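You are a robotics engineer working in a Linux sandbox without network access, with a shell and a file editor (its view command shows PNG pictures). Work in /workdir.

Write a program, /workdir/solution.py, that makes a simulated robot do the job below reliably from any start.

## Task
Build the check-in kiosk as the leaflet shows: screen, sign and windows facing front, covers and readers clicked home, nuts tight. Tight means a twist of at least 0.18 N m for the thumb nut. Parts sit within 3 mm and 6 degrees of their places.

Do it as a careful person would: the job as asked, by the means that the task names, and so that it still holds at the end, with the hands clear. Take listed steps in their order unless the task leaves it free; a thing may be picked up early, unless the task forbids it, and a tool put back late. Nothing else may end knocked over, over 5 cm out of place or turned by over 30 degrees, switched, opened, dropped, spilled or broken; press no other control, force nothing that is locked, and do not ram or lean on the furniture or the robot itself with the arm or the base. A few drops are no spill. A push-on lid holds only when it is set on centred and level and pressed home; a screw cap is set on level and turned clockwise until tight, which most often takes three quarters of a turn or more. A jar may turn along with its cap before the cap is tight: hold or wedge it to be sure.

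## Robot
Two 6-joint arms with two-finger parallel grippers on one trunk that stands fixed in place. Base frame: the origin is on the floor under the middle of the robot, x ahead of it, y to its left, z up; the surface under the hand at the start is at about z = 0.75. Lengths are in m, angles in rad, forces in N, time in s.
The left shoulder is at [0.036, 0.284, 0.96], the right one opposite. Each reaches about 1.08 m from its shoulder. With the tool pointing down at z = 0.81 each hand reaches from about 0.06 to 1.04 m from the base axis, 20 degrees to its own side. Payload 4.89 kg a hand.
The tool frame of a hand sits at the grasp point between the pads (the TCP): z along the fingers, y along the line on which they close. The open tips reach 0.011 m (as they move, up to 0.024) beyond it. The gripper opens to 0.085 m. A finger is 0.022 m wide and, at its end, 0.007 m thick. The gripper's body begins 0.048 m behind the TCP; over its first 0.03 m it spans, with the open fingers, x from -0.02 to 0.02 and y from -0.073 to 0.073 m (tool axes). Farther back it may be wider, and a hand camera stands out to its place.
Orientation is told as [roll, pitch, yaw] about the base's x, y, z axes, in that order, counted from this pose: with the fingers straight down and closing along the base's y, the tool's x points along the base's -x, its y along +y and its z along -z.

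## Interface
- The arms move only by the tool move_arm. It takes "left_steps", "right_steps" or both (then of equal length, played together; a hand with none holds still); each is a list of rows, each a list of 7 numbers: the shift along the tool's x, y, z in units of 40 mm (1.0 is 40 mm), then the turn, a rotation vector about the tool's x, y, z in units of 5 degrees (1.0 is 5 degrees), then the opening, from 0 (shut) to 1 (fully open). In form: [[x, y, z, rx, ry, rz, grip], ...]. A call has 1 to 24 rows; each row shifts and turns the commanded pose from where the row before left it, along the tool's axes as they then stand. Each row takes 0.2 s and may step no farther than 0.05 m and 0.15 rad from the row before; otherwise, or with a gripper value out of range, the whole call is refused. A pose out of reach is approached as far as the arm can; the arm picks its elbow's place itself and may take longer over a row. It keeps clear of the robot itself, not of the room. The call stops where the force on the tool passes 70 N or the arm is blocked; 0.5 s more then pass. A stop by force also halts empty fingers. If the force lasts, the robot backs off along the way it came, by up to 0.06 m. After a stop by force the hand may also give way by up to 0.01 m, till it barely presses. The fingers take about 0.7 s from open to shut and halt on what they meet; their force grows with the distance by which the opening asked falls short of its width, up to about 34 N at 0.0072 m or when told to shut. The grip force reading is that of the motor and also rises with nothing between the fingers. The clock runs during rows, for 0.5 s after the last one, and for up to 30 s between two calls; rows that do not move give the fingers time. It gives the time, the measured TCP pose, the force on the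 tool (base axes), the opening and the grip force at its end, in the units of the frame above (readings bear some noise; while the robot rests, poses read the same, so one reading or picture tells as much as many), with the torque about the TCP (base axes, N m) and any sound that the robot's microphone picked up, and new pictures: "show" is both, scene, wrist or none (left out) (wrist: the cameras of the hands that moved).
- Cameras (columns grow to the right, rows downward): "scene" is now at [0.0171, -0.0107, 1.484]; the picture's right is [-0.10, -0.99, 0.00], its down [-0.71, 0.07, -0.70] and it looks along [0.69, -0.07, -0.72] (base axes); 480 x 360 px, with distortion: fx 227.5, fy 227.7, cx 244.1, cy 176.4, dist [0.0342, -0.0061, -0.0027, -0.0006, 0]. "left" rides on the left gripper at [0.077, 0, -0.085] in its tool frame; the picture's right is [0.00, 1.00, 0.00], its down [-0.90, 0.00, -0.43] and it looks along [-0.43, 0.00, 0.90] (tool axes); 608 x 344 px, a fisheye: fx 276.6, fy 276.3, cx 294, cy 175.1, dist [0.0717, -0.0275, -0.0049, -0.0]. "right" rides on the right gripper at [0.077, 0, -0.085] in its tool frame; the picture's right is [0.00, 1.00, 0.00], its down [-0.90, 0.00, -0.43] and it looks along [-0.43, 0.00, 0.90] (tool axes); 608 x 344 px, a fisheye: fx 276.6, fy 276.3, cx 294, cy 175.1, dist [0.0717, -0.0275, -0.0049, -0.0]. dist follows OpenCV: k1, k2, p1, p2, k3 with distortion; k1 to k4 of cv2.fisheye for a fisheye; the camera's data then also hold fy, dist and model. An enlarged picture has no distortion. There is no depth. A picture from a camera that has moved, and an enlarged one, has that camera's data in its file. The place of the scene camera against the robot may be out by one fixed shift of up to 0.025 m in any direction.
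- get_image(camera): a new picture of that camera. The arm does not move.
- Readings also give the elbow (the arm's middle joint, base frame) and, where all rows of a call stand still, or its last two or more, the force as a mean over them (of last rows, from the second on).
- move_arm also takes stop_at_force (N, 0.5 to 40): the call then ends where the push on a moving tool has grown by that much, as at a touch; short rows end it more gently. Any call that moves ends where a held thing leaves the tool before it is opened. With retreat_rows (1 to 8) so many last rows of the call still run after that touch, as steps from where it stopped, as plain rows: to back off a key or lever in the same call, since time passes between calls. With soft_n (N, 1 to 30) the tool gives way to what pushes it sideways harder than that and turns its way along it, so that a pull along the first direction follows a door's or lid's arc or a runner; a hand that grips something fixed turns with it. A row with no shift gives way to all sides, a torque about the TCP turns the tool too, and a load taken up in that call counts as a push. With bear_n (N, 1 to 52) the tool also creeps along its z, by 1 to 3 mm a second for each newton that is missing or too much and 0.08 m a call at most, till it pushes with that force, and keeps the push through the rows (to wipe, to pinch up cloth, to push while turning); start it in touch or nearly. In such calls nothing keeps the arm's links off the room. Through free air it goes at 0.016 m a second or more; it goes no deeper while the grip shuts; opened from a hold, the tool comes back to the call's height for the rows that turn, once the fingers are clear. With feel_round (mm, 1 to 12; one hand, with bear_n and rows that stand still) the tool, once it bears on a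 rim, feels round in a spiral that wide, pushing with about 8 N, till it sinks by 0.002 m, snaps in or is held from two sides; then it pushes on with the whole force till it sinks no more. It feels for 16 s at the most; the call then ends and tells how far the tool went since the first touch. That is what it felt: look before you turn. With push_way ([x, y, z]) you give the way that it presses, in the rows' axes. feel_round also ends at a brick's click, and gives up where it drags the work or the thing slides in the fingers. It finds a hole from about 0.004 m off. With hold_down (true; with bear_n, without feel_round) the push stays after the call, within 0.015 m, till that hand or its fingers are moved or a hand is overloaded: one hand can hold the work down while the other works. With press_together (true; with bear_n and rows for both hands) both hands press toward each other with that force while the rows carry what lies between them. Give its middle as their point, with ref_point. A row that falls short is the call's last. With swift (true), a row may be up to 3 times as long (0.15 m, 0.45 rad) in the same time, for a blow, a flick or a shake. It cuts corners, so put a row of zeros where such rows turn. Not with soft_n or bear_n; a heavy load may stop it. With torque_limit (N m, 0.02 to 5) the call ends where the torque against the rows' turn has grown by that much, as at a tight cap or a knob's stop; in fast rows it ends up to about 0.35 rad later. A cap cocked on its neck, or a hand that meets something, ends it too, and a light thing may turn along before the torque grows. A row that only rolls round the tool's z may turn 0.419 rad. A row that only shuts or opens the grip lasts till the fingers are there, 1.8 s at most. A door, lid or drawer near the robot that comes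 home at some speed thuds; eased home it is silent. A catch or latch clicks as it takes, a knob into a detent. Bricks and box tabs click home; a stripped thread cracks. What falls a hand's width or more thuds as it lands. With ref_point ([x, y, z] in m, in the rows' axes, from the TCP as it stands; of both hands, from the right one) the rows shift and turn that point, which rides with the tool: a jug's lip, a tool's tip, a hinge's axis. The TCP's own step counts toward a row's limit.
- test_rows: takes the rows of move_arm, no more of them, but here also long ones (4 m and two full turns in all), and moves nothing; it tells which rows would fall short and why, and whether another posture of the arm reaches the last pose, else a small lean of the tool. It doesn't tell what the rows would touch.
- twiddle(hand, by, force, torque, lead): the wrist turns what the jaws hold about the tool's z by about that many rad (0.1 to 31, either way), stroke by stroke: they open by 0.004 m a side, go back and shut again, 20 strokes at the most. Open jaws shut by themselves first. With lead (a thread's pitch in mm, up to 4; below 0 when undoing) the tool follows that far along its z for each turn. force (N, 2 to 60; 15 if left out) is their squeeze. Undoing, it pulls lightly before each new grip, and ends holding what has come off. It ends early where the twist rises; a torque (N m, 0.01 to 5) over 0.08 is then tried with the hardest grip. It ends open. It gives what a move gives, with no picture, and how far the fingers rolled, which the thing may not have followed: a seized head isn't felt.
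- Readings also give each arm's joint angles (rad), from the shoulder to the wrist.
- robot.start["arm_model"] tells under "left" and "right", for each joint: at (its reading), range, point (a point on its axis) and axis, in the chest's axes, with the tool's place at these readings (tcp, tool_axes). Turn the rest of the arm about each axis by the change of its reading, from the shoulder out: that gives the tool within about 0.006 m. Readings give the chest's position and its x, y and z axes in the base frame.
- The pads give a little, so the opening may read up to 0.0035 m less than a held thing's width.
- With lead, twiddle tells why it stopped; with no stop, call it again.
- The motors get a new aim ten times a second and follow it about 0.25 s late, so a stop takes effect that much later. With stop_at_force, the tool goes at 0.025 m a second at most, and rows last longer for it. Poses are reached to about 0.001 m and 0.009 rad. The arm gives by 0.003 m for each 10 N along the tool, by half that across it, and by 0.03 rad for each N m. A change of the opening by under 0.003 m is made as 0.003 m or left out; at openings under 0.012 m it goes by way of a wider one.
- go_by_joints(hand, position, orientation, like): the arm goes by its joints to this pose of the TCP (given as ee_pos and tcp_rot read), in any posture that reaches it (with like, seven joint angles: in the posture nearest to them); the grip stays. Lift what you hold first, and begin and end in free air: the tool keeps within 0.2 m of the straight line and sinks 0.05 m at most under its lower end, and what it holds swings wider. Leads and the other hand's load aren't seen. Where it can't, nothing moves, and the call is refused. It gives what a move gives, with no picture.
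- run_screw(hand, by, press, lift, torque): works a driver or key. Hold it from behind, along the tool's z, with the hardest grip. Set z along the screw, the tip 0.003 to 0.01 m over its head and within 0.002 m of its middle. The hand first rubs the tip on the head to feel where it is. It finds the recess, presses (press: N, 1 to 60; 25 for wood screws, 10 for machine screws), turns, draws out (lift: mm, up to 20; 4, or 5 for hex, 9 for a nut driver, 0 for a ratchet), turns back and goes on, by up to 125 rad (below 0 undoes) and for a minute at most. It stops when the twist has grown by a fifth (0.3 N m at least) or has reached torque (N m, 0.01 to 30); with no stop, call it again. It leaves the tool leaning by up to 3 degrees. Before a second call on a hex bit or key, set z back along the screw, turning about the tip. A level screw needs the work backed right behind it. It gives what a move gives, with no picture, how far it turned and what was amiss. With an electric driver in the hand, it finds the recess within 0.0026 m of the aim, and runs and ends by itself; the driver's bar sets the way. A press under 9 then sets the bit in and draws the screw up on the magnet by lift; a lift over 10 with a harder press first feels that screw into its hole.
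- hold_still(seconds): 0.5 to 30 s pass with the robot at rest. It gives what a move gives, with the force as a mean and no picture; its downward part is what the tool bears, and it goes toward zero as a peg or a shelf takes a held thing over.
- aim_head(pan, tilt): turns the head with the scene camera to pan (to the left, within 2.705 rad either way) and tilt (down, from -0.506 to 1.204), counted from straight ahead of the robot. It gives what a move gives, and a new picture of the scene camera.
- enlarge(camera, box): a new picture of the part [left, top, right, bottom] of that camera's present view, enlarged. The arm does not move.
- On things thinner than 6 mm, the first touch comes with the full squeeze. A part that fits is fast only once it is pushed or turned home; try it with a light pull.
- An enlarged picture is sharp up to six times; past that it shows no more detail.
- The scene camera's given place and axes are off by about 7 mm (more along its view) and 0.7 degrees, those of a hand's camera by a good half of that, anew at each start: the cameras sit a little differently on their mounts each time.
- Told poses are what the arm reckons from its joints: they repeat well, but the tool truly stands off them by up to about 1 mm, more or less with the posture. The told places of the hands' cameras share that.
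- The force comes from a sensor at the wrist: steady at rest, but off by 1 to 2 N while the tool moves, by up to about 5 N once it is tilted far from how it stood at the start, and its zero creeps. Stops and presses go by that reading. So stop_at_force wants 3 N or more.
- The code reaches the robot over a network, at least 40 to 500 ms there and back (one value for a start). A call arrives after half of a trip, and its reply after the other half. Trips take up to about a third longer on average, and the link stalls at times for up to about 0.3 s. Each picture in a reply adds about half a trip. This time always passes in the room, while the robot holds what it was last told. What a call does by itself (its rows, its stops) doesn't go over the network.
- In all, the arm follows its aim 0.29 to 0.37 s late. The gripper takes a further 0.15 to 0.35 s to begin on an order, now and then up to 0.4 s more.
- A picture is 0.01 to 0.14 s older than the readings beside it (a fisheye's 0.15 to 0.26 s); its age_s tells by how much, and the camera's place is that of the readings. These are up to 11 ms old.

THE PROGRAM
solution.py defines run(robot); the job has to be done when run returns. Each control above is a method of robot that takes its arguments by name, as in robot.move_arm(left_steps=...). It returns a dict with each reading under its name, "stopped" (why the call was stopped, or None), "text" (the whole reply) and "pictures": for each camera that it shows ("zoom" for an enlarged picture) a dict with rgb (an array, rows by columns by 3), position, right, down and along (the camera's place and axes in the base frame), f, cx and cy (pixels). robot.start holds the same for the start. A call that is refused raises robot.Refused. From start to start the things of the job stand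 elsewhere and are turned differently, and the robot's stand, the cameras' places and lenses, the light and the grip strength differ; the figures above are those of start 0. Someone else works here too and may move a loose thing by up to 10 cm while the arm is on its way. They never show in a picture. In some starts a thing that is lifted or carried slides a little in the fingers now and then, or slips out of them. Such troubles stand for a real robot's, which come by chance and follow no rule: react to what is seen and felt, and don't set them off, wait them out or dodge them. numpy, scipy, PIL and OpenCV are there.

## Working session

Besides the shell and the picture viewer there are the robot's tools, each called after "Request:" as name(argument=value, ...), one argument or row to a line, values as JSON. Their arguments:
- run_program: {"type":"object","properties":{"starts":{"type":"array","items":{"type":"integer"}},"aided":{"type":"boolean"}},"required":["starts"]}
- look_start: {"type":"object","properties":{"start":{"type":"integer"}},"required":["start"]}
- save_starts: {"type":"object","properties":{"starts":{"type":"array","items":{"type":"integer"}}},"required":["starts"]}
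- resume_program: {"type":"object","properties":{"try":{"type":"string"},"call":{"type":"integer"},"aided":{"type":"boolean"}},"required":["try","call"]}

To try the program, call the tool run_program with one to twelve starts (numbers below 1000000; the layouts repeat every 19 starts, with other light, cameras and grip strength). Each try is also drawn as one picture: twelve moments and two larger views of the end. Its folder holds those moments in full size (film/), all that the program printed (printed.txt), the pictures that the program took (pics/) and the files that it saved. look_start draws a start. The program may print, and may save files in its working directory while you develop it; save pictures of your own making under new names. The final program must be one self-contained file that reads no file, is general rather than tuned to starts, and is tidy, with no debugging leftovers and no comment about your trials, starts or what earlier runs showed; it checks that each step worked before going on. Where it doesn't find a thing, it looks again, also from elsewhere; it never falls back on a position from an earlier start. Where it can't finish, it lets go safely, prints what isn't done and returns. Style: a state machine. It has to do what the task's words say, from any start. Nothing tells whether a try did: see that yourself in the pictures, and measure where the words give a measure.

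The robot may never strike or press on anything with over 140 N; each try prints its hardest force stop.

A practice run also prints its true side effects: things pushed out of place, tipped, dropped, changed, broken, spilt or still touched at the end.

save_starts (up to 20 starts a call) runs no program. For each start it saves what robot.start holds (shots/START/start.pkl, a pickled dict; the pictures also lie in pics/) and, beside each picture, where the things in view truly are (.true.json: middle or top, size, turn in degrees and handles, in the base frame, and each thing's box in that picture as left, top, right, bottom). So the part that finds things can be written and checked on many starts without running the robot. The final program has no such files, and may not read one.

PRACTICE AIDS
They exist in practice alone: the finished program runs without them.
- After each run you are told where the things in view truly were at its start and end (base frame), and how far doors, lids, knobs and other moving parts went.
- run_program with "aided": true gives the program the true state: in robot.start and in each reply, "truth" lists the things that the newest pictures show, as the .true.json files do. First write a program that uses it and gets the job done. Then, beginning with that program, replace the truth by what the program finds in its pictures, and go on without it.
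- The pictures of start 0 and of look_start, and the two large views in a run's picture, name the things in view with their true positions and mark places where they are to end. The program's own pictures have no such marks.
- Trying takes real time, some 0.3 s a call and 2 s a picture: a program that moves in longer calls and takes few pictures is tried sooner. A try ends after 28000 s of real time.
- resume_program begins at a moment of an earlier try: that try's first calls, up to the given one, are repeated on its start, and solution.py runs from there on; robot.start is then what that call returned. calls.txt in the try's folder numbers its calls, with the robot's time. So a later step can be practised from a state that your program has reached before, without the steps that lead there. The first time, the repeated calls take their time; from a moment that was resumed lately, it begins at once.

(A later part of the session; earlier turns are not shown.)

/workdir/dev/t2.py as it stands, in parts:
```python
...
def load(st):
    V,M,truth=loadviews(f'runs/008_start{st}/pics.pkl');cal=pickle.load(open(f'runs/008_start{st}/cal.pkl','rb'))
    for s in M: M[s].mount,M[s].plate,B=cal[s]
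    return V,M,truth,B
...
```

```bash
cd /workdir && cat src/d_arm.py src/e_bench.py
```

```text
# ---------------------------------------------------------------- the arms

FULL_OPEN = 0.085
UPPER_ARM, FOREARM, WRIST_SIDE, WRIST_LINK, HAND = 0.425, 0.392, 0.134, 0.1, 0.242
ROLL_LIMIT = 2.98


def tip_reach(width):
    """How far the fingertips stand beyond the TCP at this opening."""
    return np.sqrt(0.0575 ** 2 - (width / 2 - 0.0055) ** 2) - 0.033


def finger_boxes(width):
    half, tip = width / 2, tip_reach(width)
    rows = [((0, half + 0.004, tip - 0.0055), (0.011, 0.004, 0.0055)),
            ((0, half + 0.0075, tip - 0.0245), (0.011, 0.0075, 0.0135)),
            ((0, half + 0.016, tip - 0.052), (0.019, 0.016, 0.014)),
            ((0, 0.033 + half / 8, -0.07), (0.02, 0.033 + half / 8, 0.026))]
    mids = np.array([m for m, _ in rows])
    return Boxes(np.r_[mids, mids * (1, -1, 1)], [h for _, h in rows] * 2)


def bar(start, end, radius, side):
    along = unit(end - start)
    side = unit(side - along * (side @ along))
    return Boxes((start + end) / 2, (radius, radius, norm(end - start) / 2),
                 np.c_[side, np.cross(along, side), along][None])


HAND_BOXES = (Boxes([(0, 0, -0.17), (-0.04, 0, -0.1)], [(0.04, 0.04, 0.08), (0.014, 0.02, 0.025)])
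              + Boxes((0, 0, -0.015), (0.016, 0.016, 0.016)).at(CAMERA)
              + bar(np.array([0.03, 0, -0.12]), np.array([0.08, 0, -0.1]), 0.008, Y))


def hand_boxes(width):
    return finger_boxes(width) + HAND_BOXES


class Arm:
    """One arm: its kinematics, its latest readings and its camera."""

    def __init__(self, robot, side):
        self.robot, self.side = robot, side
        self.mirror = np.array([1.0, 1.0 if side == "right" else -1.0, 1.0])
        first_joint = robot.start["arm_model"][side]["point"][0]
        self.shoulder = np.add(robot.start["chest position"], first_joint)
        self.lens = robot.start["pictures"][side]
        self.camera = Camera()
        self.parked = pose(np.array([0.36, -0.56, 1.12]) * self.mirror, FINGERS_DOWN)
        self.grip = 1.0
        self.other = None
        self.read(robot.start)

    def read(self, reply):
        turn = Rotation.from_euler("xyz", reply[self.side + "_tcp_rot"]).as_matrix()
        self.tool = pose(reply[self.side + "_ee_pos"], turn @ FINGERS_DOWN)
        self.force = np.array(reply[self.side + "_ft_force"])
        self.moment = np.array(reply[self.side + "_moment"])
        self.width = reply[self.side + "_grip_width"]

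    def joints(self, T):
        """The elbow-up posture for a tool pose, or None where there is none."""
        x, z = T[:3, 0] * self.mirror, T[:3, 2] * self.mirror
        wrist = (T[:3, 3] - self.shoulder) * self.mirror - HAND * z
        out = np.hypot(wrist[0], wrist[1])
        if out < 0.25:
            return None
        pan = np.arctan2(wrist[1], wrist[0]) - np.arcsin(WRIST_SIDE / out)
        ahead, side = np.array([np.cos(pan), np.sin(pan), 0]), np.array([-np.sin(pan), np.cos(pan), 0])
        link = unit(np.cross(z, side))
        end = wrist - WRIST_LINK * link - WRIST_SIDE * side
        stretch = norm(end)
        if not 0.25 < stretch < UPPER_ARM + FOREARM - 0.006 or abs(z @ side) > 0.93:
            return None
        bend = np.arccos((UPPER_ARM ** 2 + stretch ** 2 - FOREARM ** 2) / (2 * UPPER_ARM * stretch))
        rise = np.arctan2(end[2], end @ ahead) + bend
        elbow = UPPER_ARM * (np.cos(rise) * ahead + np.sin(rise) * Z)
        roll = np.arctan2(-x @ np.cross(z, link), -x @ link) * self.mirror[1]
        points = np.array([elbow, end, wrist]) * self.mirror + self.shoulder
        return dict(roll=roll, stretch=stretch, points=points, side=side * self.mirror,
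                    link=link * self.mirror)

    def reaches(self, T, slack=0.0):
        joints = self.joints(T)
        return joints is not None and abs(joints["roll"]) < ROLL_LIMIT + slack

    def link_boxes(self, T):
        joints = self.joints(T)
        if joints is None:
            return Boxes()
        (elbow, end, wrist), side, link = joints["points"], joints["side"], joints["link"]
        return (bar(self.shoulder + 0.138 * side, elbow + 0.138 * side, 0.06, side)
                + bar(elbow - 0.06 * side, elbow + 0.2 * side, 0.06, Z)
                + bar(elbow, end, 0.048, side)
                + bar(end - 0.06 * side, end + 0.1 * side, 0.042, link)
                + bar(wrist - 0.16 * link, wrist, 0.042, side)
                + bar(wrist - 0.06 * T[:3, 2], wrist + 0.05 * T[:3, 2], 0.042, link))

    def body(self, T=None, width=None):
        T = self.tool if T is None else T
        return hand_boxes(self.width if width is None else width).at(T) + self.link_boxes(T)

    def line(self, A, B, step=0.045):
        """Poses from A to B, rolling the way round that the wrist's range allows."""
        lean = swing(A[:3, 2], B[:3, 2])
        twist = rotvec((rot(lean) @ A[:3, :3]).T @ B[:3, :3])[2]
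        first, last = self.joints(A), self.joints(B)
        if first and last:
            twist += 2 * np.pi * np.round((last["roll"] - first["roll"] - twist) / (2 * np.pi))
        way = B[:3, 3] - A[:3, 3]
        count = int(np.ceil(max(norm(way) / step, np.hypot(norm(lean), twist) / 0.135, 1)))
        return [pose(A[:3, 3] + way * s, rot(lean * s) @ A[:3, :3] @ rot(Z * twist * s))
                for s in np.arange(1, count + 1) / count]

    def call(self, name, **arguments):
        reply = getattr(self.robot, name)(**arguments)
        self.read(reply)
        self.other.read(reply)
        return reply

    def play(self, path, **options):
        """Runs through the poses, from where the tool now is; ends early at a stop."""
        rows = []
        for A, B in zip([self.tool] + path, path):
            step = inv(A) @ B
            row = [*step[:3, 3] / 0.04, *np.degrees(rotvec(step[:3, :3])) / 5, self.grip]
            rows.append([round(float(v), 5) for v in row])
        for start in range(0, len(rows), 24):
            reply = self.call("move_arm", **{self.side + "_steps": rows[start:start + 24]}, **options)
            if reply["stopped"]:
                break
        return reply

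    def go(self, *poses, step=0.045, rest=2, **options):
        path = []
        for A, B in zip((self.tool,) + poses, poses):
            path += self.line(A, B, step)
        return self.play(path + [path[-1]] * rest, **options)

    def aim(self, target, distance, yaw, lean, above=0.15):
        """The tool pose whose camera sees the target along a ray leaning from straight down."""
        ray = CAMERA[:3, :3] @ (0, -np.sin(above), np.cos(above))
        axes = rot(Z * yaw) @ FINGERS_DOWN @ rot(Y * (np.arctan2(-ray[0], ray[2]) - lean))
        return pose(target - axes @ (ray * distance + CAMERA[:3, 3]), axes)

    def look(self, target, radius):
        """An enlarged picture of the ball round the target."""
        local = apply(inv(self.tool @ self.camera.mount), target)
        off = angle(local, Z)
        bent = off * (1 + sum(k * off ** (2 * i + 2) for i, k in enumerate(self.lens["dist"][:4])))
        middle = np.array([self.lens["cx"], self.lens["cy"]]) + self.lens["f"] * bent * unit(local[:2])
        size = np.array(self.lens["rgb"].shape[1::-1])
        middle = np.clip(middle, 30, size - 30)
        half = np.minimum(max(self.lens["f"] * np.arctan(radius / norm(local)), 40),
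                          np.minimum(middle, size - middle))
        box = [int(v) for v in (*(middle - half), *(middle + half))]
        picture = self.robot.enlarge(camera=self.side, box=box)["pictures"]["zoom"]
        fingers = finger_boxes(self.width)
        fingers.half += 0.002
        return View(picture, self.tool, self.camera, fingers.at(self.tool) + self.other.body())


# ---------------------------------------------------------------- what stands on the table

WORK_AREA = (0.3, -0.8), (1.12, 0.7)
SEEN = 0.42


class Thing:
    def __init__(self, kind, T):
        self.kind, self.pose = kind, T

    @property
    def boxes(self):
        return self.kind.shape.solids.at(self.pose)

    @property
    def middle(self):
        return apply(self.pose, self.kind.shape.mid)


class Bench:
    """The base with what is fitted to it, the loose parts, and the fixtures round them."""

    def __init__(self):
        self.base = None
        self.fitted = []
        self.kiosk = BASE.shape
        self.loose = []
        self.boards = []
        self.fixtures = Boxes((0.9, 0, TABLE - 0.2), (0.7, 1.0, 0.2))

    def add_fitted(self, place):
        self.fitted.append(place)
        self.kiosk = Shape(BASE.shape.spacing).join(BASE.shape, np.eye(4))
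        for fitted in self.fitted:
            self.kiosk.join(fitted.kind.shape, fitted.pose)
        self.kiosk.done()

    def obstacles(self, without=None, kiosk=True):
        boxes = self.fixtures + self.kiosk.solids.at(self.base) if kiosk else self.fixtures
        for thing in self.loose + self.boards:
            if thing is not without:
                boxes += thing.boxes
        return boxes

    def missing(self, kind):
        wanted = sum(place.kind is kind for place in LEAFLET_STEPS if place not in self.fitted)
        return wanted - sum(thing.kind is kind for thing in self.loose)

    def spot(self, kind, poses, relief, count=1, least=SEEN):
        """Up to so many new things of a kind, from the likeliest places that nothing known takes up."""
        known, found = self.obstacles(), []
        for _, T in relief.search(kind, poses, 20):
            if len(found) < count + 2 and kind.shape.solids.at(T).clearance(known) > -0.01:
                found.append(examine(kind, T, relief.views, known))
        things = []
        for score, T in sorted(found, key=lambda entry: -entry[0]):
            thing = Thing(kind, T)
            if score > least and len(things) < count and thing.boxes.clearance(known) > -5 * MM:
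                things.append(thing)
                known += thing.boxes
        return things

    def spot_parts(self, relief, fallen=False):
        """Adds the parts that are still wanted but not known."""
        for kind in LOOSE_KINDS:
            if self.missing(kind) > 0:
                any_side = fallen or kind in (PACK, BLOCK, HOLDER, ORANGE_READER, ROLL)
                self.loose += self.spot(kind, kind.stances(any_side), relief, self.missing(kind))

    def spot_leaflet(self, relief):
        stance = LEAFLET.resting(rot(X * np.radians(-30)), TABLE + 4 * MM)
        poses = [T for _, T in relief.search(LEAFLET, [stance], 8, range(-130, -50))]
        sheet = LEAFLET.shape.solids.at(max(poses, key=lambda T: agreement(LEAFLET.shape, T, relief.views)[0]))
        sheet.half = sheet.half + (0.03, 0.01, 0.01)
        self.fixtures += sheet

    def spot_boards(self, views):
        """Follows each board from a part that stands in one of its racks."""
        for kind, racked, at in BOARDS:
            for thing in self.loose:
                if thing.kind is racked and thing.pose[2, 2] > 0.95:
                    axes, others = rot(Z * heading(thing.pose)), self.obstacles()
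                    poses = []
                    for turn in HALF_TURN:
                        T = pose((*thing.pose[:2, 3], TABLE), axes @ turn) @ pose((-at[0] * MM, -at[1] * MM, 0))
                        poses.append(fit(kind.shape, T, views, (6, 4, 3, 2), others, ON_TOP))
                    best = max(poses, key=lambda T: agreement(kind.shape, T, views, others)[0])
                    self.boards.append(Thing(kind, best))
```

```bash
cd /workdir && cat src/f_plan.py; cat dev/e4.py
```

```text
# ---------------------------------------------------------------- planning grasps and moves

STEEPEST = np.radians(62)
RISE = 0.045


def way_up(tool):
    """The direction nearest to straight up in which a thing slides out from between the pads."""
    return unit(Z - tool[2, 1] * tool[:3, 1])


@functools.cache
def grasps(kind):
    """Tool poses in the part's own frame, with the width between the pads and how poor the hold is."""
    pad = np.mgrid[-10:11:2, 0:1, -36:0:2].reshape(3, -1).T * MM
    solids, seen, found = kind.shape.solids, set(), []
    for (height, axis, width), sign in itertools.product(kind.grips, (1, -1)):
        y, width = sign * axis, width * MM
        palm = hand_boxes(width + 6 * MM)
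        for degrees in np.arange(0, 360, 7.5):
            z = rot(y * np.radians(degrees)) @ (Y if axis[2] else -Z)
            axes = np.c_[np.cross(y, z), y, z]
            twins = {tuple(np.round(S[:3, :3] @ axes, 2).ravel() + 0) + (height,) for S in kind.same}
            if twins & seen:
                continue
            seen |= twins
            for aside, bite in itertools.product((0, -5, 5, -10, 10, -16, 16), (13, 9, 5, 2, -1, -4)):
                tips = pose(height * MM * Z + axes @ (aside * MM, 0, bite * MM), axes)
                touching = solids.depth(apply(tips, pad + (width / 2 - 1.5 * MM) * Y)).max(1) > 0
                tool = tips @ pose(-tip_reach(width) * Z)
                if touching.sum() >= 28 and palm.at(tool).clearance(solids, 0.01) > 2 * MM:
                    found.append((tool, width, 25 / touching.sum() + 0.03 * abs(aside)))
    return tuple(np.array(column) for column in zip(*found))


class Stop:
    """One end of a move: a pose of the part, and what it costs each hand to hold it there.

    The hand comes and goes along the way up; it needs that much rise, and opens by that much.
    """

    def __init__(self, kind, T, obstacles, rise=RISE, opening=0.012, steepest=STEEPEST):
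        self.kind, self.pose, self.rise, self.opening = kind, T, rise, opening
        self.obstacles = obstacles
        tools, self.widths, _ = grasps(kind)
        self.tools = T @ kind.same[:, None] @ tools
        tilt = np.arccos(np.clip(-self.tools[..., 2, 2], -1, 1))
        level = np.abs(self.tools[..., 2, 1]) < 0.5
        self.tilt_cost = np.where((tilt <= steepest) & level, 0.8 * tilt + tilt ** 2, np.inf)
        self.least = self.tilt_cost.min(0)
        self.known = {}

    def hold(self, arm, n):
        """The cost of holding the part here with grasp n, and the tool's pose for it."""
        if (arm, n) not in self.known:
            options = []
            for s in np.flatnonzero(np.isfinite(self.tilt_cost[:, n])):
                tool = self.tools[s, n]
                ends = [arm.joints(T) for T in (tool, shifted(tool, way_up(tool) * self.rise))]
                if all(joints and abs(joints["roll"]) < ROLL_LIMIT for joints in ends):
                    strain = 8 * max(max(joints["stretch"] for joints in ends) - 0.77, 0)
                    options.append((self.tilt_cost[s, n] + strain + 0.02 * ends[0]["roll"] ** 2, s))
            best = (np.inf, None)
            for cost, s in sorted(options):
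                if cost < best[0]:
                    cost += self._crowding(arm, self.tools[s, n], self.widths[n])
                    best = min(best, (cost, self.tools[s, n]), key=lambda entry: entry[0])
            self.known[arm, n] = best
        return self.known[arm, n]

    def _crowding(self, arm, tool, width):
        hand = hand_boxes(width + self.opening)
        tips = np.arange(len(hand)) < 8
        room = 0.01
        for height in np.arange(0, self.rise, 0.012):
            boxes = hand.at(shifted(tool, way_up(tool) * height))
            room = min(room, boxes[~tips].clearance(self.obstacles, 0.01),
                       boxes[tips].clearance(self.obstacles, 0.01) + 3 * MM)
            if room < 4 * MM:
                return np.inf
        if arm.link_boxes(tool).clearance(self.obstacles + arm.other.body(arm.other.parked)) < 0.01:
            return np.inf
        return 0.8 * (1 - room / 0.01) ** 2 / 0.36


class Move:
    """One hand's carrying of a part from one stop to another."""

    def __init__(self, cost, arm, n, start, end):
        self.cost, self.arm, self.start, self.end = cost, arm, start, end
        self.width = start.widths[n]
        self.pick, self.put = start.hold(arm, n)[1], end.hold(arm, n)[1]


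def best_move(start, end, arms, patience=1500):
    poorness = grasps(start.kind)[2]
    bounds = poorness + start.least + end.least
    best = None
    for n in np.argsort(bounds)[:patience]:
        for arm in arms:
            limit = best.cost - 0.02 if best else np.inf
            if bounds[n] >= limit:
                return best
            cost = poorness[n] + end.hold(arm, n)[0]
            if cost + start.least[n] < limit and cost + start.hold(arm, n)[0] < limit:
                best = Move(cost + start.hold(arm, n)[0], arm, n, start, end)
    return best


def free_spots(bench, thing):
    """Places on the boards with room round them, the roomiest and nearest first."""
    others = bench.obstacles(thing)
    standing = others[others.corners()[:, 2].reshape(-1, 8).max(1) > TABLE + BOARD + 4 * MM]
    grid = np.mgrid[-75:76:15, -105:106:15, 20:21].reshape(3, -1).T * MM
    spots = []
    for board in bench.boards:
        points = apply(board.pose, grid)
        room = np.minimum(-standing.depth(points).max(1), 0.11)
        merit = room - 0.05 * norm(points - thing.middle, axis=1)
        for _ in range(2):
            k = merit.argmax()
            spots.append((merit[k], (*points[k, :2], 0)))
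            merit[norm(points - points[k], axis=1) < 0.06] = -1
    return [spot for _, spot in sorted(spots, reverse=True)]


def plan_move(bench, thing, place, arms):
    """The next move toward its place: straight there, or to where it can be gripped anew."""
    kind, others = thing.kind, bench.obstacles(thing)
    start = Stop(kind, thing.pose, others)
    goal = Stop(kind, bench.base @ place.pose, others, place.depth + 0.025, 0.007,
                0.02 if kind is NUT else STEEPEST)
    direct = best_move(start, goal, arms)
    if direct:
        return direct, True
    rests = [R for R in kind.rests() if kind.steady(R)]
    for spot in free_spots(bench, thing):
        poses = [shifted(turned(Z, yaw) @ kind.resting(R, TABLE + BOARD), spot)
                 for R in rests for yaw in range(0, 360, 45)]
        stops = [Stop(kind, T, others) for T in poses if kind.shape.solids.at(shifted(T, 0.01 * Z)).clearance(others) > 0.008]
        firsts = [move for stop in stops if (move := best_move(start, stop, arms, 150))]
        lasts = {stop: move for stop in stops if (move := best_move(stop, goal, arms, 150))}
        routes = [(move.cost + lasts[move.end].cost, move) for move in firsts if move.end in lasts]
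        if not routes:
            routes = [(move.cost + between.cost + last.cost, move) for move in firsts for last in lasts.values()
                      if (between := best_move(move.end, last.start, arms, 30))]
        if routes:
            return min(routes, key=lambda route: route[0])[1], False
    return None, False


def plan_path(arm, goal, obstacles, load=Boxes(), width=None):
    """Corners of a free way from where the hand is to the goal: straight, or up, across and down."""
    start = arm.tool
    hand = hand_boxes(arm.width if width is None else width) + load
    obstacles += arm.other.body()

    def room(T):
        if not arm.reaches(T, 0.05):
            return -1
        return (hand.at(T) + arm.link_boxes(T)).clearance(obstacles)

    def raised(T, height, inward):
        T = shifted(T, Z * (height - T[2, 3]))
        toward = unit((arm.shoulder - T[:3, 3]) * (1, 1, 0))
        for pull in np.arange(inward, 0.25, 0.01):
            if arm.reaches(shifted(T, toward * pull)):
                break
        return shifted(T, toward * pull)

    def free(corners, margin):
        legs = [arm.line(A, B, 0.015) for A, B in zip([start] + corners, corners)]
        for T in itertools.chain(*legs):
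            near = min(ease + 0.25 * gap(T, end)[0] for end, ease in ends)
            if room(T) < min(margin, near):
                return False
        return True

    ends = [(T, min(room(T), 0.02) - 2 * MM) for T in (start, goal)]
    low = max(start[2, 3], goal[2, 3])
    for margin in (0.025, 0.008):
        if free([goal], margin):
            return [goal]
        for inward, height in itertools.product((0, 0.06, 0.14), np.arange(low, 1.24, 0.025)):
            corners = [raised(start, height, inward), raised(goal, height, inward), goal]
            if inward:
                corners = [raised(start, height, 0), *corners[:2], raised(goal, height, 0), goal]
            if free(corners, margin):
                return corners
    return None


def viewpoints(arm, target, side, obstacles):
    """Free tool poses whose camera sees the target from that side, or as nearly as may be."""
    hand, now = hand_boxes(arm.width), arm.joints(arm.tool)
    ray = CAMERA[:3, :3] @ (0, -np.sin(0.2), np.cos(0.2))
    easier = unit(unit((arm.shoulder - target) * (1, 1, 0)) * 0.4 + Z)
    obstacles += arm.other.body()
    for blend, distance in itertools.product((0, 0.25, 0.5, 0.75, 1), (0.23, 0.3, 0.37)):
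        back = unit(unit(side) * (1 - blend) + easier * blend)
        eye, options = target + back * distance, []
        if obstacles.hide((target + back * 0.02)[None], eye).any() and blend < 1:
            continue
        for yaw in np.radians(np.arange(0, 360, 30)):
            axes = rot(Z * yaw) @ FINGERS_DOWN
            axes = rot(swing(axes @ ray, -back)) @ axes
            T = pose(eye - axes @ CAMERA[:3, 3], axes)
            if arm.reaches(T, -0.1):
                roll = arm.joints(T)["roll"] - (now["roll"] if now else 0)
                options.append((angle(axes[:, 2], -Z) + 0.15 * abs(roll), T))
        for cost, T in sorted(options, key=lambda option: option[0]):
            if cost < 1.3 and (hand.at(T) + arm.link_boxes(T)).clearance(obstacles) > 0.025:
                yield T
                break
import pickle
def run(robot):
    R=Arm(robot,'right');L=Arm(robot,'left');R.other=L;L.other=R
    truth=robot.start['truth'];B=np.array([t for t in truth if t['name']=='kiosk base'][0]['centre'])
    out={'truth':truth,'views':[]}
    def keep(tag,A,v): out['views'].append(dict(tag=tag,side=A.side,rgb=v.rgb,f=v.f,cx=v.centre[0]+.5,cy=v.centre[1]+.5,tool=A.tool,w=A.width,other=A.other.tool))
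    park=lambda A:pose([0.42,-0.52*A.mirror[1],1.1],FINGERS_DOWN)
    L.go(shifted(L.tool,Z*(1.1-L.tool[2,3])),park(L))
    R.go(shifted(R.tool,Z*(1.1-R.tool[2,3])))
    for A,ys in((R,(-0.64,-0.47,-0.3,-0.13)),(L,(0.55,0.38,0.21,0.04))):
        for i,y in enumerate(ys):
            for x in (0.52,0.65,0.78,0.9)[::(-1)**i]:
                T=pose([x,y,1.07],FINGERS_DOWN)
                while not A.reaches(T): T=shifted(T,-0.01*unit((T[:3,3]-A.shoulder)*(1,1,0)))
                r=A.go(T)
                if r['stopped']: print(r['stopped'])
                keep('survey',A,A.look(apply(A.tool,(0.03,0,0.3)),0.23))
        for yaw,lean,d in[(0,.25,.38),(0,.7,.36),(1.4,.65,.38),(1.6,.1,.31),(-1.6,.1,.36),(-1.4,.65,.36),(2.5*A.mirror[1],.3,.32)]:
            for k in range(8):
                T=A.aim(B+unit((A.shoulder-B)*(1,1,0))*0.02*k,d,yaw,lean,.25)
                if A.reaches(T):break
            else: print('skip',A.side,yaw);continue
            r=A.go(T,rest=3)
            if r['stopped']: print(r['stopped'])
            keep('calib',A,A.look(B,0.16))
        A.go(shifted(A.tool,Z*0.03),park(A))
    pickle.dump(out,open('pics.pkl','wb'))
```

```bash
cd /workdir && cat dev/lib.py dev/tools.py dev/t4.py; ls; ls start0/pics; ls v | tail -30
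```

```text
import sys,pickle,glob,os,time; sys.path.insert(0,'/workdir/dev')
from tools import save,ortho
from collections import defaultdict
for f in sorted(glob.glob('/workdir/src/*.py')): exec(compile(open(f).read(),f,'exec'))
np.set_printoptions(precision=3,suppress=True,linewidth=200)
def draw(v,items,gain=1.3,size=None):
    im=np.clip(v.rgb*gain,0,255).astype('u1')
    for k,(shape,T) in enumerate(items):
        pts,_,_=shape.outline(apply(inv(T),v.pose[:3,3]));P=apply(T,pts);P=P[v.shows(P)]
        for u in v.project(P)[0]: cv2.circle(im,tuple(np.round(u*8).astype(int)),9,[(0,255,0),(255,0,255),(0,255,255)][k%3],-1,cv2.LINE_AA,3)
    return im if size is None else cv2.resize(im,(size,size),interpolation=cv2.INTER_AREA)
def drawboxes(im,v,B,col=(255,255,0)):
    C=B.corners().reshape(-1,8,3)
    for c in C:
        u=v.project(c)[0]
        for i in range(8):
            for b in(1,2,4):
                if not i&b: cv2.line(im,tuple(np.round(u[i]).astype(int)),tuple(np.round(u[i|b]).astype(int)),col,1,cv2.LINE_AA)
    return im
def loadviews(f):
    d=pickle.load(open(f,'rb'));M={'left':Camera(),'right':Camera()};V=defaultdict(list)
    for p in d['views']:
        fb=finger_boxes(p['w']);fb.half+=.002
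        v=View(p,p['tool'],M[p['side']],fb.at(p['tool']));v.p=p;v.side=p['side'];V[p['tag']].append(v)
    return V,M,d['truth']
def loadall(st):
    V,M,truth=loadviews(f'runs/008_start{st}/pics.pkl');cal=pickle.load(open(f'runs/008_start{st}/cal.pkl','rb'))
    for s in M: M[s].mount,M[s].plate,B=cal[s]
    return V,M,truth,loadbench(st)
KINDS={k.name:k for k in LOOSE_KINDS+tuple(b[0] for b in BOARDS)}
def loadbench(st):
    d=pickle.load(open(f'runs/008_start{st}/bench.pkl','rb'));b=Bench();b.base=d['base'];b.fixtures=Boxes(*d['fix'])
    b.loose=[Thing(KINDS[n],T) for n,T in d['loose']];b.boards=[Thing(KINDS[n],T) for n,T in d['boards']]
    return b
def crop(v,p,r,size=150,items=()):
    u,d=v.project(p[None]);k=size/(2*r*v.f/d[0]);A=np.array([[k,0,size/2-k*u[0,0]],[0,k,size/2-k*u[0,1]]])
    im=cv2.warpAffine(np.clip(v.rgb*1.3,0,255).astype('u1'),A,(size,size),flags=cv2.INTER_CUBIC if k>1 else cv2.INTER_LINEAR)
    for j,(shape,T) in enumerate(items):
        pts,_,_=shape.outline(apply(inv(T),v.pose[:3,3]));P=apply(T,pts);P=P[v.shows(P)]
        for q in v.project(P)[0]: cv2.circle(im,tuple(np.round((A[:,:2]@q+A[:,2])*8).astype(int)),7,[(0,255,0),(255,0,255)][j%2],-1,cv2.LINE_AA,3)
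    return im
def face(v,T,y,ex,ez,res=.25,grid=10):
    gx,gz=np.meshgrid(np.arange(ex[0],ex[1],res),np.arange(ez[1],ez[0],-res));P=apply(T,np.stack([gx,0*gx+y,gz],-1)*MM);u,_=v.project(P)
    im=cv2.remap(np.clip(v.rgb*1.6,0,255).astype('u1'),u[...,0].astype('f4'),u[...,1].astype('f4'),cv2.INTER_CUBIC)
    for x in range(-200,200,grid):
        k=int((x-ex[0])/res)
        if 0<=k<im.shape[1]: im[::4,k]=(255,255,0)
        k=int((ez[1]-x)/res)
        if 0<=k<im.shape[0]: im[k,::4]=(255,255,0);cv2.putText(im,str(x),(0,k),0,.35,(255,255,0))
    return im
def dims(shape,items,reaches=(2,1.5,1.5,1,1),fix=(),weight=None):
    """items: [(T, views, others)] ; fits each pose and the shared face places"""
    import copy;shape=copy.deepcopy(shape)
    c,al,n1,n2,r,ow=shape._columns();corner=c+(n1+n2)*r[:,None];keys={};cols=np.full((len(c),3),-1);dirs=np.tile(np.eye(3),(len(c),1,1))
    for i in range(len(c)):
        mark=(n1[i]==n2[i]).all() and n1[i].any()
        rod=not n1[i].any() or np.abs(al[i]).max()<0.9999 or (np.abs(n2[i]).max()<0.9999)
        if rod: continue
        for k in range(3):
            if abs(al[i,k])<0.01: cols[i,k]=keys.setdefault((int(ow[i]),'m' if mark else 'b','xyz'[k],round(corner[i,k]*1e3,2)),len(keys))
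    Ts=[T for T,_,_ in items];m=6*len(Ts);n=m+len(keys);x=np.zeros(n)
    for reach in reaches:
        H=np.zeros((n,n));g=np.zeros(n)
        for j,(_,views,others) in enumerate(items):
            T=Ts[j]
            for v,pts,nrm,found,st,idx in matches(shape,T,views,reach*MM,others):
                P=apply(T,pts);e,way=v.misses(P,nrm,found);J=np.zeros((len(e),n));J[:,6*j:6*j+3]=way;J[:,6*j+3:6*j+6]=np.cross(P-T[:3,3],way);wl=way@T[:3,:3]
                for k in range(3):
                    ok=cols[idx,k]>=0;J[np.flatnonzero(ok),m+cols[idx,k][ok]]=wl[ok,k]
                w=st/(1+(e/(0.3*reach*MM))**2)**2/(0.1*MM+.3*v.project(P)[1]/v.f)**2;H+=J.T@(J*w[:,None]);g+=J.T@(w*e)
        pr=np.r_[np.ones(m),np.full(len(keys),1/(1*MM)**2)]
        for k,i in keys.items():
            if k in fix: pr[m+i]=1e14
        g[m:]-=pr[m:]*x[m:];d=np.linalg.solve(H+np.diag(pr),g);x+=d
        Ts=[pose(T[:3,3]+d[6*j:6*j+3],rot(d[6*j+3:6*j+6])@T[:3,:3]) for j,T in enumerate(Ts)]
        for k in range(3):
            ok=cols[:,k]>=0;shape.samples[ok,k]+=d[m+cols[ok,k]]
    out=defaultdict(list)
    for k,i in sorted(keys.items()):
        if H[m+i,m+i]>3/(0.3*MM)**2: out[k[:2]].append('%s %g>%.2f'%(k[2],k[3],k[3]+x[m+i]*1e3))
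    for k,v in out.items(): print('  ',k[0],k[1],' | '.join(v))
    return Ts
def closeups():
    V=defaultdict(list);MR,ML=pickle.load(open('dev/mounts1.pkl','rb'));NOM=pose([0.077,0,-0.0837],CAMERA[:3,:3]);c=Camera();c.mount=NOM@MR;l=Camera();l.mount=NOM@ML
    for p in pickle.load(open('runs/005_start1/pics.pkl','rb')):
        V[p['tag']].append(View(p,p['tool'],l if p['tag'] in('lboard','post','postfoot','sill','rail','sign','lbase') else c,finger_boxes(p['w']).at(p['tool'])))
    return V
class Mock:
    def __init__(s,st): s.start=pickle.load(open(f'shots/{int(st)%19}/start.pkl','rb'))
def mockarms(st):
    r=Mock(st);R=Arm(r,'right');L=Arm(r,'left');R.other=L;L.other=R;R.tool=R.parked;L.tool=L.parked;return [R,L]
import sys; sys.path.insert(0,'/workdir/dev')
from exp_lib import *
def ortho(p,T,ex,ey,z,res=0.25,C=None,grid=10,gain=1.0):
    """picture of plane z (mm) of frame T over extents in mm"""
    C=campose(p) if C is None else C
    xs=np.arange(ex[0],ex[1],res);ys=np.arange(ey[1],ey[0],-res)
    gx,gy=np.meshgrid(xs,ys);P=np.stack([gx,gy,np.full_like(gx,z)],-1)/1000
    M=inv(C)@T;c=P@M[:3,:3].T+M[:3,3]
    u=p['cx']+p['f']*c[...,0]/c[...,2];v=p['cy']+p['f']*c[...,1]/c[...,2]
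    im=cv2.remap(np.clip(p['rgb']*float(gain),0,255).astype(np.uint8),u.astype('f4'),v.astype('f4'),cv2.INTER_CUBIC)
    if grid:
        o=im.copy()
        for x in range(int(np.ceil(ex[0]/grid))*grid,int(ex[1]),grid):
            k=int((x-ex[0])/res);cv2.line(o,(k,0),(k,im.shape[0]),(255,255,0),1);cv2.putText(im,str(x),(k+1,10),0,.35,(255,255,0));cv2.putText(o,str(x),(k+1,10),0,.35,(255,255,0))
        for y in range(int(np.ceil(ey[0]/grid))*grid,int(ey[1]),grid):
            k=int((ey[1]-y)/res);cv2.line(o,(0,k),(im.shape[1],k),(255,255,0),1);cv2.putText(im,str(y),(0,k-1),0,.35,(255,255,0));cv2.putText(o,str(y),(0,k-1),0,.35,(255,255,0))
        im=cv2.addWeighted(im,.75,o,.25,0)
    return im
def save(name,ims,cols=None):
    if not isinstance(ims,list): ims=[ims]
    cols=cols or len(ims);h=max(i.shape[0] for i in ims);w=max(i.shape[1] for i in ims)
    rows=-(-len(ims)//cols);W=np.zeros((h*rows,w*cols,3),np.uint8)
    for k,i in enumerate(ims):
        if i.ndim==2:i=np.dstack([i]*3)
        W[k//cols*h:k//cols*h+i.shape[0],k%cols*w:k%cols*w+i.shape[1]]=i
    cv2.imwrite('/workdir/v/'+name+'.png',W[...,::-1])
exec(open('/workdir/dev/lib.py').read())
t0=time.time();print({k.name:len(grasps(k)[0]) for k in LOOSE_KINDS},round(time.time()-t0))
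tilt=lambda T:round(np.degrees(angle(T[:3,2],-Z)))
for st in sys.argv[1:]:
    b=loadbench(st);arms=mockarms(st);out=[]
    for x in b.loose:
        if x.kind is ORANGE_READER: x.pose=[x.pose@t for t in x.kind.alike if (x.pose@t)[2,1]>.9][0]
    for place in LEAFLET_STEPS:
        x=[x for x in b.loose if x.kind is place.kind][0];txt=place.kind.name.split()[0][:3]+place.kind.name.split()[-1][:2]
        for k in range(4):
            t0=time.time();m,final=plan_move(b,x,place,arms)
            if m is None: txt+=' NONE';break
            a=m.arm;a.width=m.width;a.tool=shifted(m.pick,way_up(m.pick)*RISE)
            p=plan_path(a,shifted(m.put,Z*m.end.rise),b.obstacles(x),x.boxes.at(inv(m.pick)));a.tool=a.parked
            txt+=' %s%.1f(%d,%d)%s%s'%(a.side[0],m.cost,tilt(m.pick),tilt(m.put),'' if p else 'NOPATH','[%ds]'%(time.time()-t0) if time.time()-t0>4 else '')
            x.pose=m.end.pose
            if final: break
        b.loose.remove(x);b.add_fitted(place);out.append(txt)
    print(st,'; '.join(out),flush=True)
dev
mont.py
pics
runs
shots
solution.py
src
start0
v
000_left.json
000_left.png
000_right.json
000_right.png
000_scene.json
000_scene.png
a.png
b.png
s0_left.png
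s0_right.png
s0_scene.png
scenes0.png
scenes1.png
```

View /workdir/start0/pics/000_scene.png

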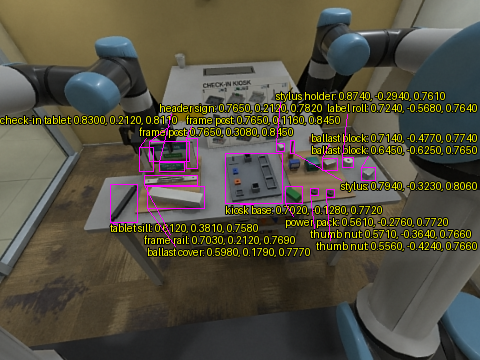

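```bash
cd /workdir && python -c "
import pickle
d=pickle.load(open('runs/008_start1/pics.pkl','rb'))
for t in d['truth']: print({k:v for k,v in t.items() if k not in ('box',)})
"; ls runs; cat dev/t3.py
```

```text
{'name': 'kiosk base', 'centre': [0.702, 0.069, 0.772], 'size': [0.26, 0.2, 0.045], 'yaw': -95.0, 'tilt': 0, 'foot_top_z': [0.75, 0.795]}
{'name': 'ballast block', 'centre': [0.523, -0.026, 0.765], 'size': [0.05, 0.028, 0.03], 'yaw': 16.0, 'tilt': 0, 'foot_top_z': [0.75, 0.78]}
{'name': 'ballast block', 'centre': [0.632, -0.41, 0.769], 'size': [0.05, 0.028, 0.03], 'yaw': 46.0, 'tilt': 22, 'foot_top_z': [0.75, 0.788]}
{'name': 'power pack', 'centre': [0.478, -0.299, 0.765], 'size': [0.062, 0.028, 0.03], 'yaw': 73.0, 'tilt': 0, 'foot_top_z': [0.75, 0.78]}
{'name': 'frame post', 'centre': [0.715, 0.458, 0.845], 'size': [0.024, 0.022, 0.172], 'yaw': -90.0, 'tilt': 0, 'foot_top_z': [0.759, 0.931]}
{'name': 'frame post', 'centre': [0.715, 0.266, 0.845], 'size': [0.024, 0.022, 0.172], 'yaw': -90.0, 'tilt': 0, 'foot_top_z': [0.759, 0.931]}
{'name': 'tablet sill', 'centre': [0.6, 0.362, 0.767], 'size': [0.172, 0.02, 0.016], 'yaw': -90.0, 'tilt': 0, 'foot_top_z': [0.759, 0.775]}
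{'name': 'check-in tablet', 'centre': [0.78, 0.362, 0.811], 'size': [0.172, 0.009, 0.105], 'yaw': -90.0, 'tilt': 0, 'foot_top_z': [0.759, 0.864]}
{'name': 'frame rail', 'centre': [0.653, 0.362, 0.769], 'size': [0.216, 0.024, 0.021], 'yaw': -90.0, 'tilt': 0, 'foot_top_z': [0.759, 0.78]}
{'name': 'header sign', 'centre': [0.715, 0.362, 0.782], 'size': [0.1, 0.006, 0.046], 'yaw': -90.0, 'tilt': 0, 'foot_top_z': [0.759, 0.805]}
{'name': 'label roll', 'centre': [0.51, -0.101, 0.764], 'size': [0.038, 0.038, 0.028], 'yaw': -46.0, 'tilt': 0, 'foot_top_z': [0.75, 0.778]}
{'name': 'stylus holder', 'centre': [0.72, -0.113, 0.77], 'size': [0.022, 0.022, 0.04], 'yaw': -18.0, 'tilt': 0, 'foot_top_z': [0.75, 0.79]}
{'name': 'stylus', 'centre': [0.767, -0.187, 0.806], 'size': [0.009, 0.009, 0.095], 'yaw': -90.0, 'tilt': 0, 'foot_top_z': [0.759, 0.854]}
{'name': 'ballast cover', 'centre': [0.535, 0.362, 0.777], 'size': [0.207, 0.045, 0.036], 'yaw': -90.0, 'tilt': 0, 'foot_top_z': [0.759, 0.795]}
{'name': 'thumb nut', 'centre': [0.543, -0.222, 0.766], 'size': [0.028, 0.028, 0.015], 'yaw': -90.0, 'tilt': 0, 'foot_top_z': [0.759, 0.774]}
{'name': 'thumb nut', 'centre': [0.543, -0.302, 0.766], 'size': [0.028, 0.028, 0.015], 'yaw': -90.0, 'tilt': 0, 'foot_top_z': [0.759, 0.774]}
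002_start0
003_start1
004_start1
005_start1
006_start1
006_start15
008_start0
008_start1
008_start11
008_start12
008_start15
008_start16
008_start18
008_start2
008_start3
008_start4
008_start7
008_start9
__name__='x';exec(open('/workdir/dev/lib.py').read())
NAMES={'power pack':PACK,'ballast block':BLOCK,'frame post':POST,'tablet sill':SILL,'check-in tablet':TABLET,'frame rail':RAIL,'header sign':SIGN,'label roll':ROLL,'stylus holder':HOLDER,'stylus':STYLUS,'ballast cover':COVER,'thumb nut':NUT}
for st in sys.argv[1:]:
    V,M,truth=loadviews(f'runs/008_start{st}/pics.pkl');cal=pickle.load(open(f'runs/008_start{st}/cal.pkl','rb'))
    for s in M: M[s].mount,M[s].plate,B=cal[s]
    t0=time.time();b=Bench();b.base=B;R=Relief(V['survey'],*WORK_AREA)
    b.spot_leaflet(R);b.spot_parts(R);b.spot_boards(R.views)
    bad=[]
    for t in truth:
        if t['name'] in NAMES:
            e=min([norm(x.middle-t['centre']) for x in b.loose if x.kind is NAMES[t['name']]]+[9])
            if e>.003: bad.append((t['name'],round(e*1e3)))
    sg=[x for x in b.loose if x.kind is SIGN][0];bl=[x for x in b.loose if x.kind is BLUE_READER][0]
    print(st,len(b.loose),bad,'leaflet',b.fixtures.mid[1],'boards',[(apply(inv(min((sg,bl),key=lambda s:norm(s.middle-x.middle)).pose),x.middle)[:2]*1e3).round() for x in b.boards],[round(np.degrees(heading(x.pose))) for x in b.loose if x.kind in(SIGN,TABLET,BLUE_READER,PRINTER_COVER)],'orange up',[x.pose[2,:3].round(1) for x in b.loose if x.kind is ORANGE_READER],len(b.fixtures),round(time.time()-t0))
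    pickle.dump(dict(base=B,loose=[(x.kind.name,x.pose) for x in b.loose],boards=[(x.kind.name,x.pose) for x in b.boards],fix=(b.fixtures.mid,b.fixtures.half,b.fixtures.axes)),open(f'runs/008_start{st}/bench.pkl','wb'))
```

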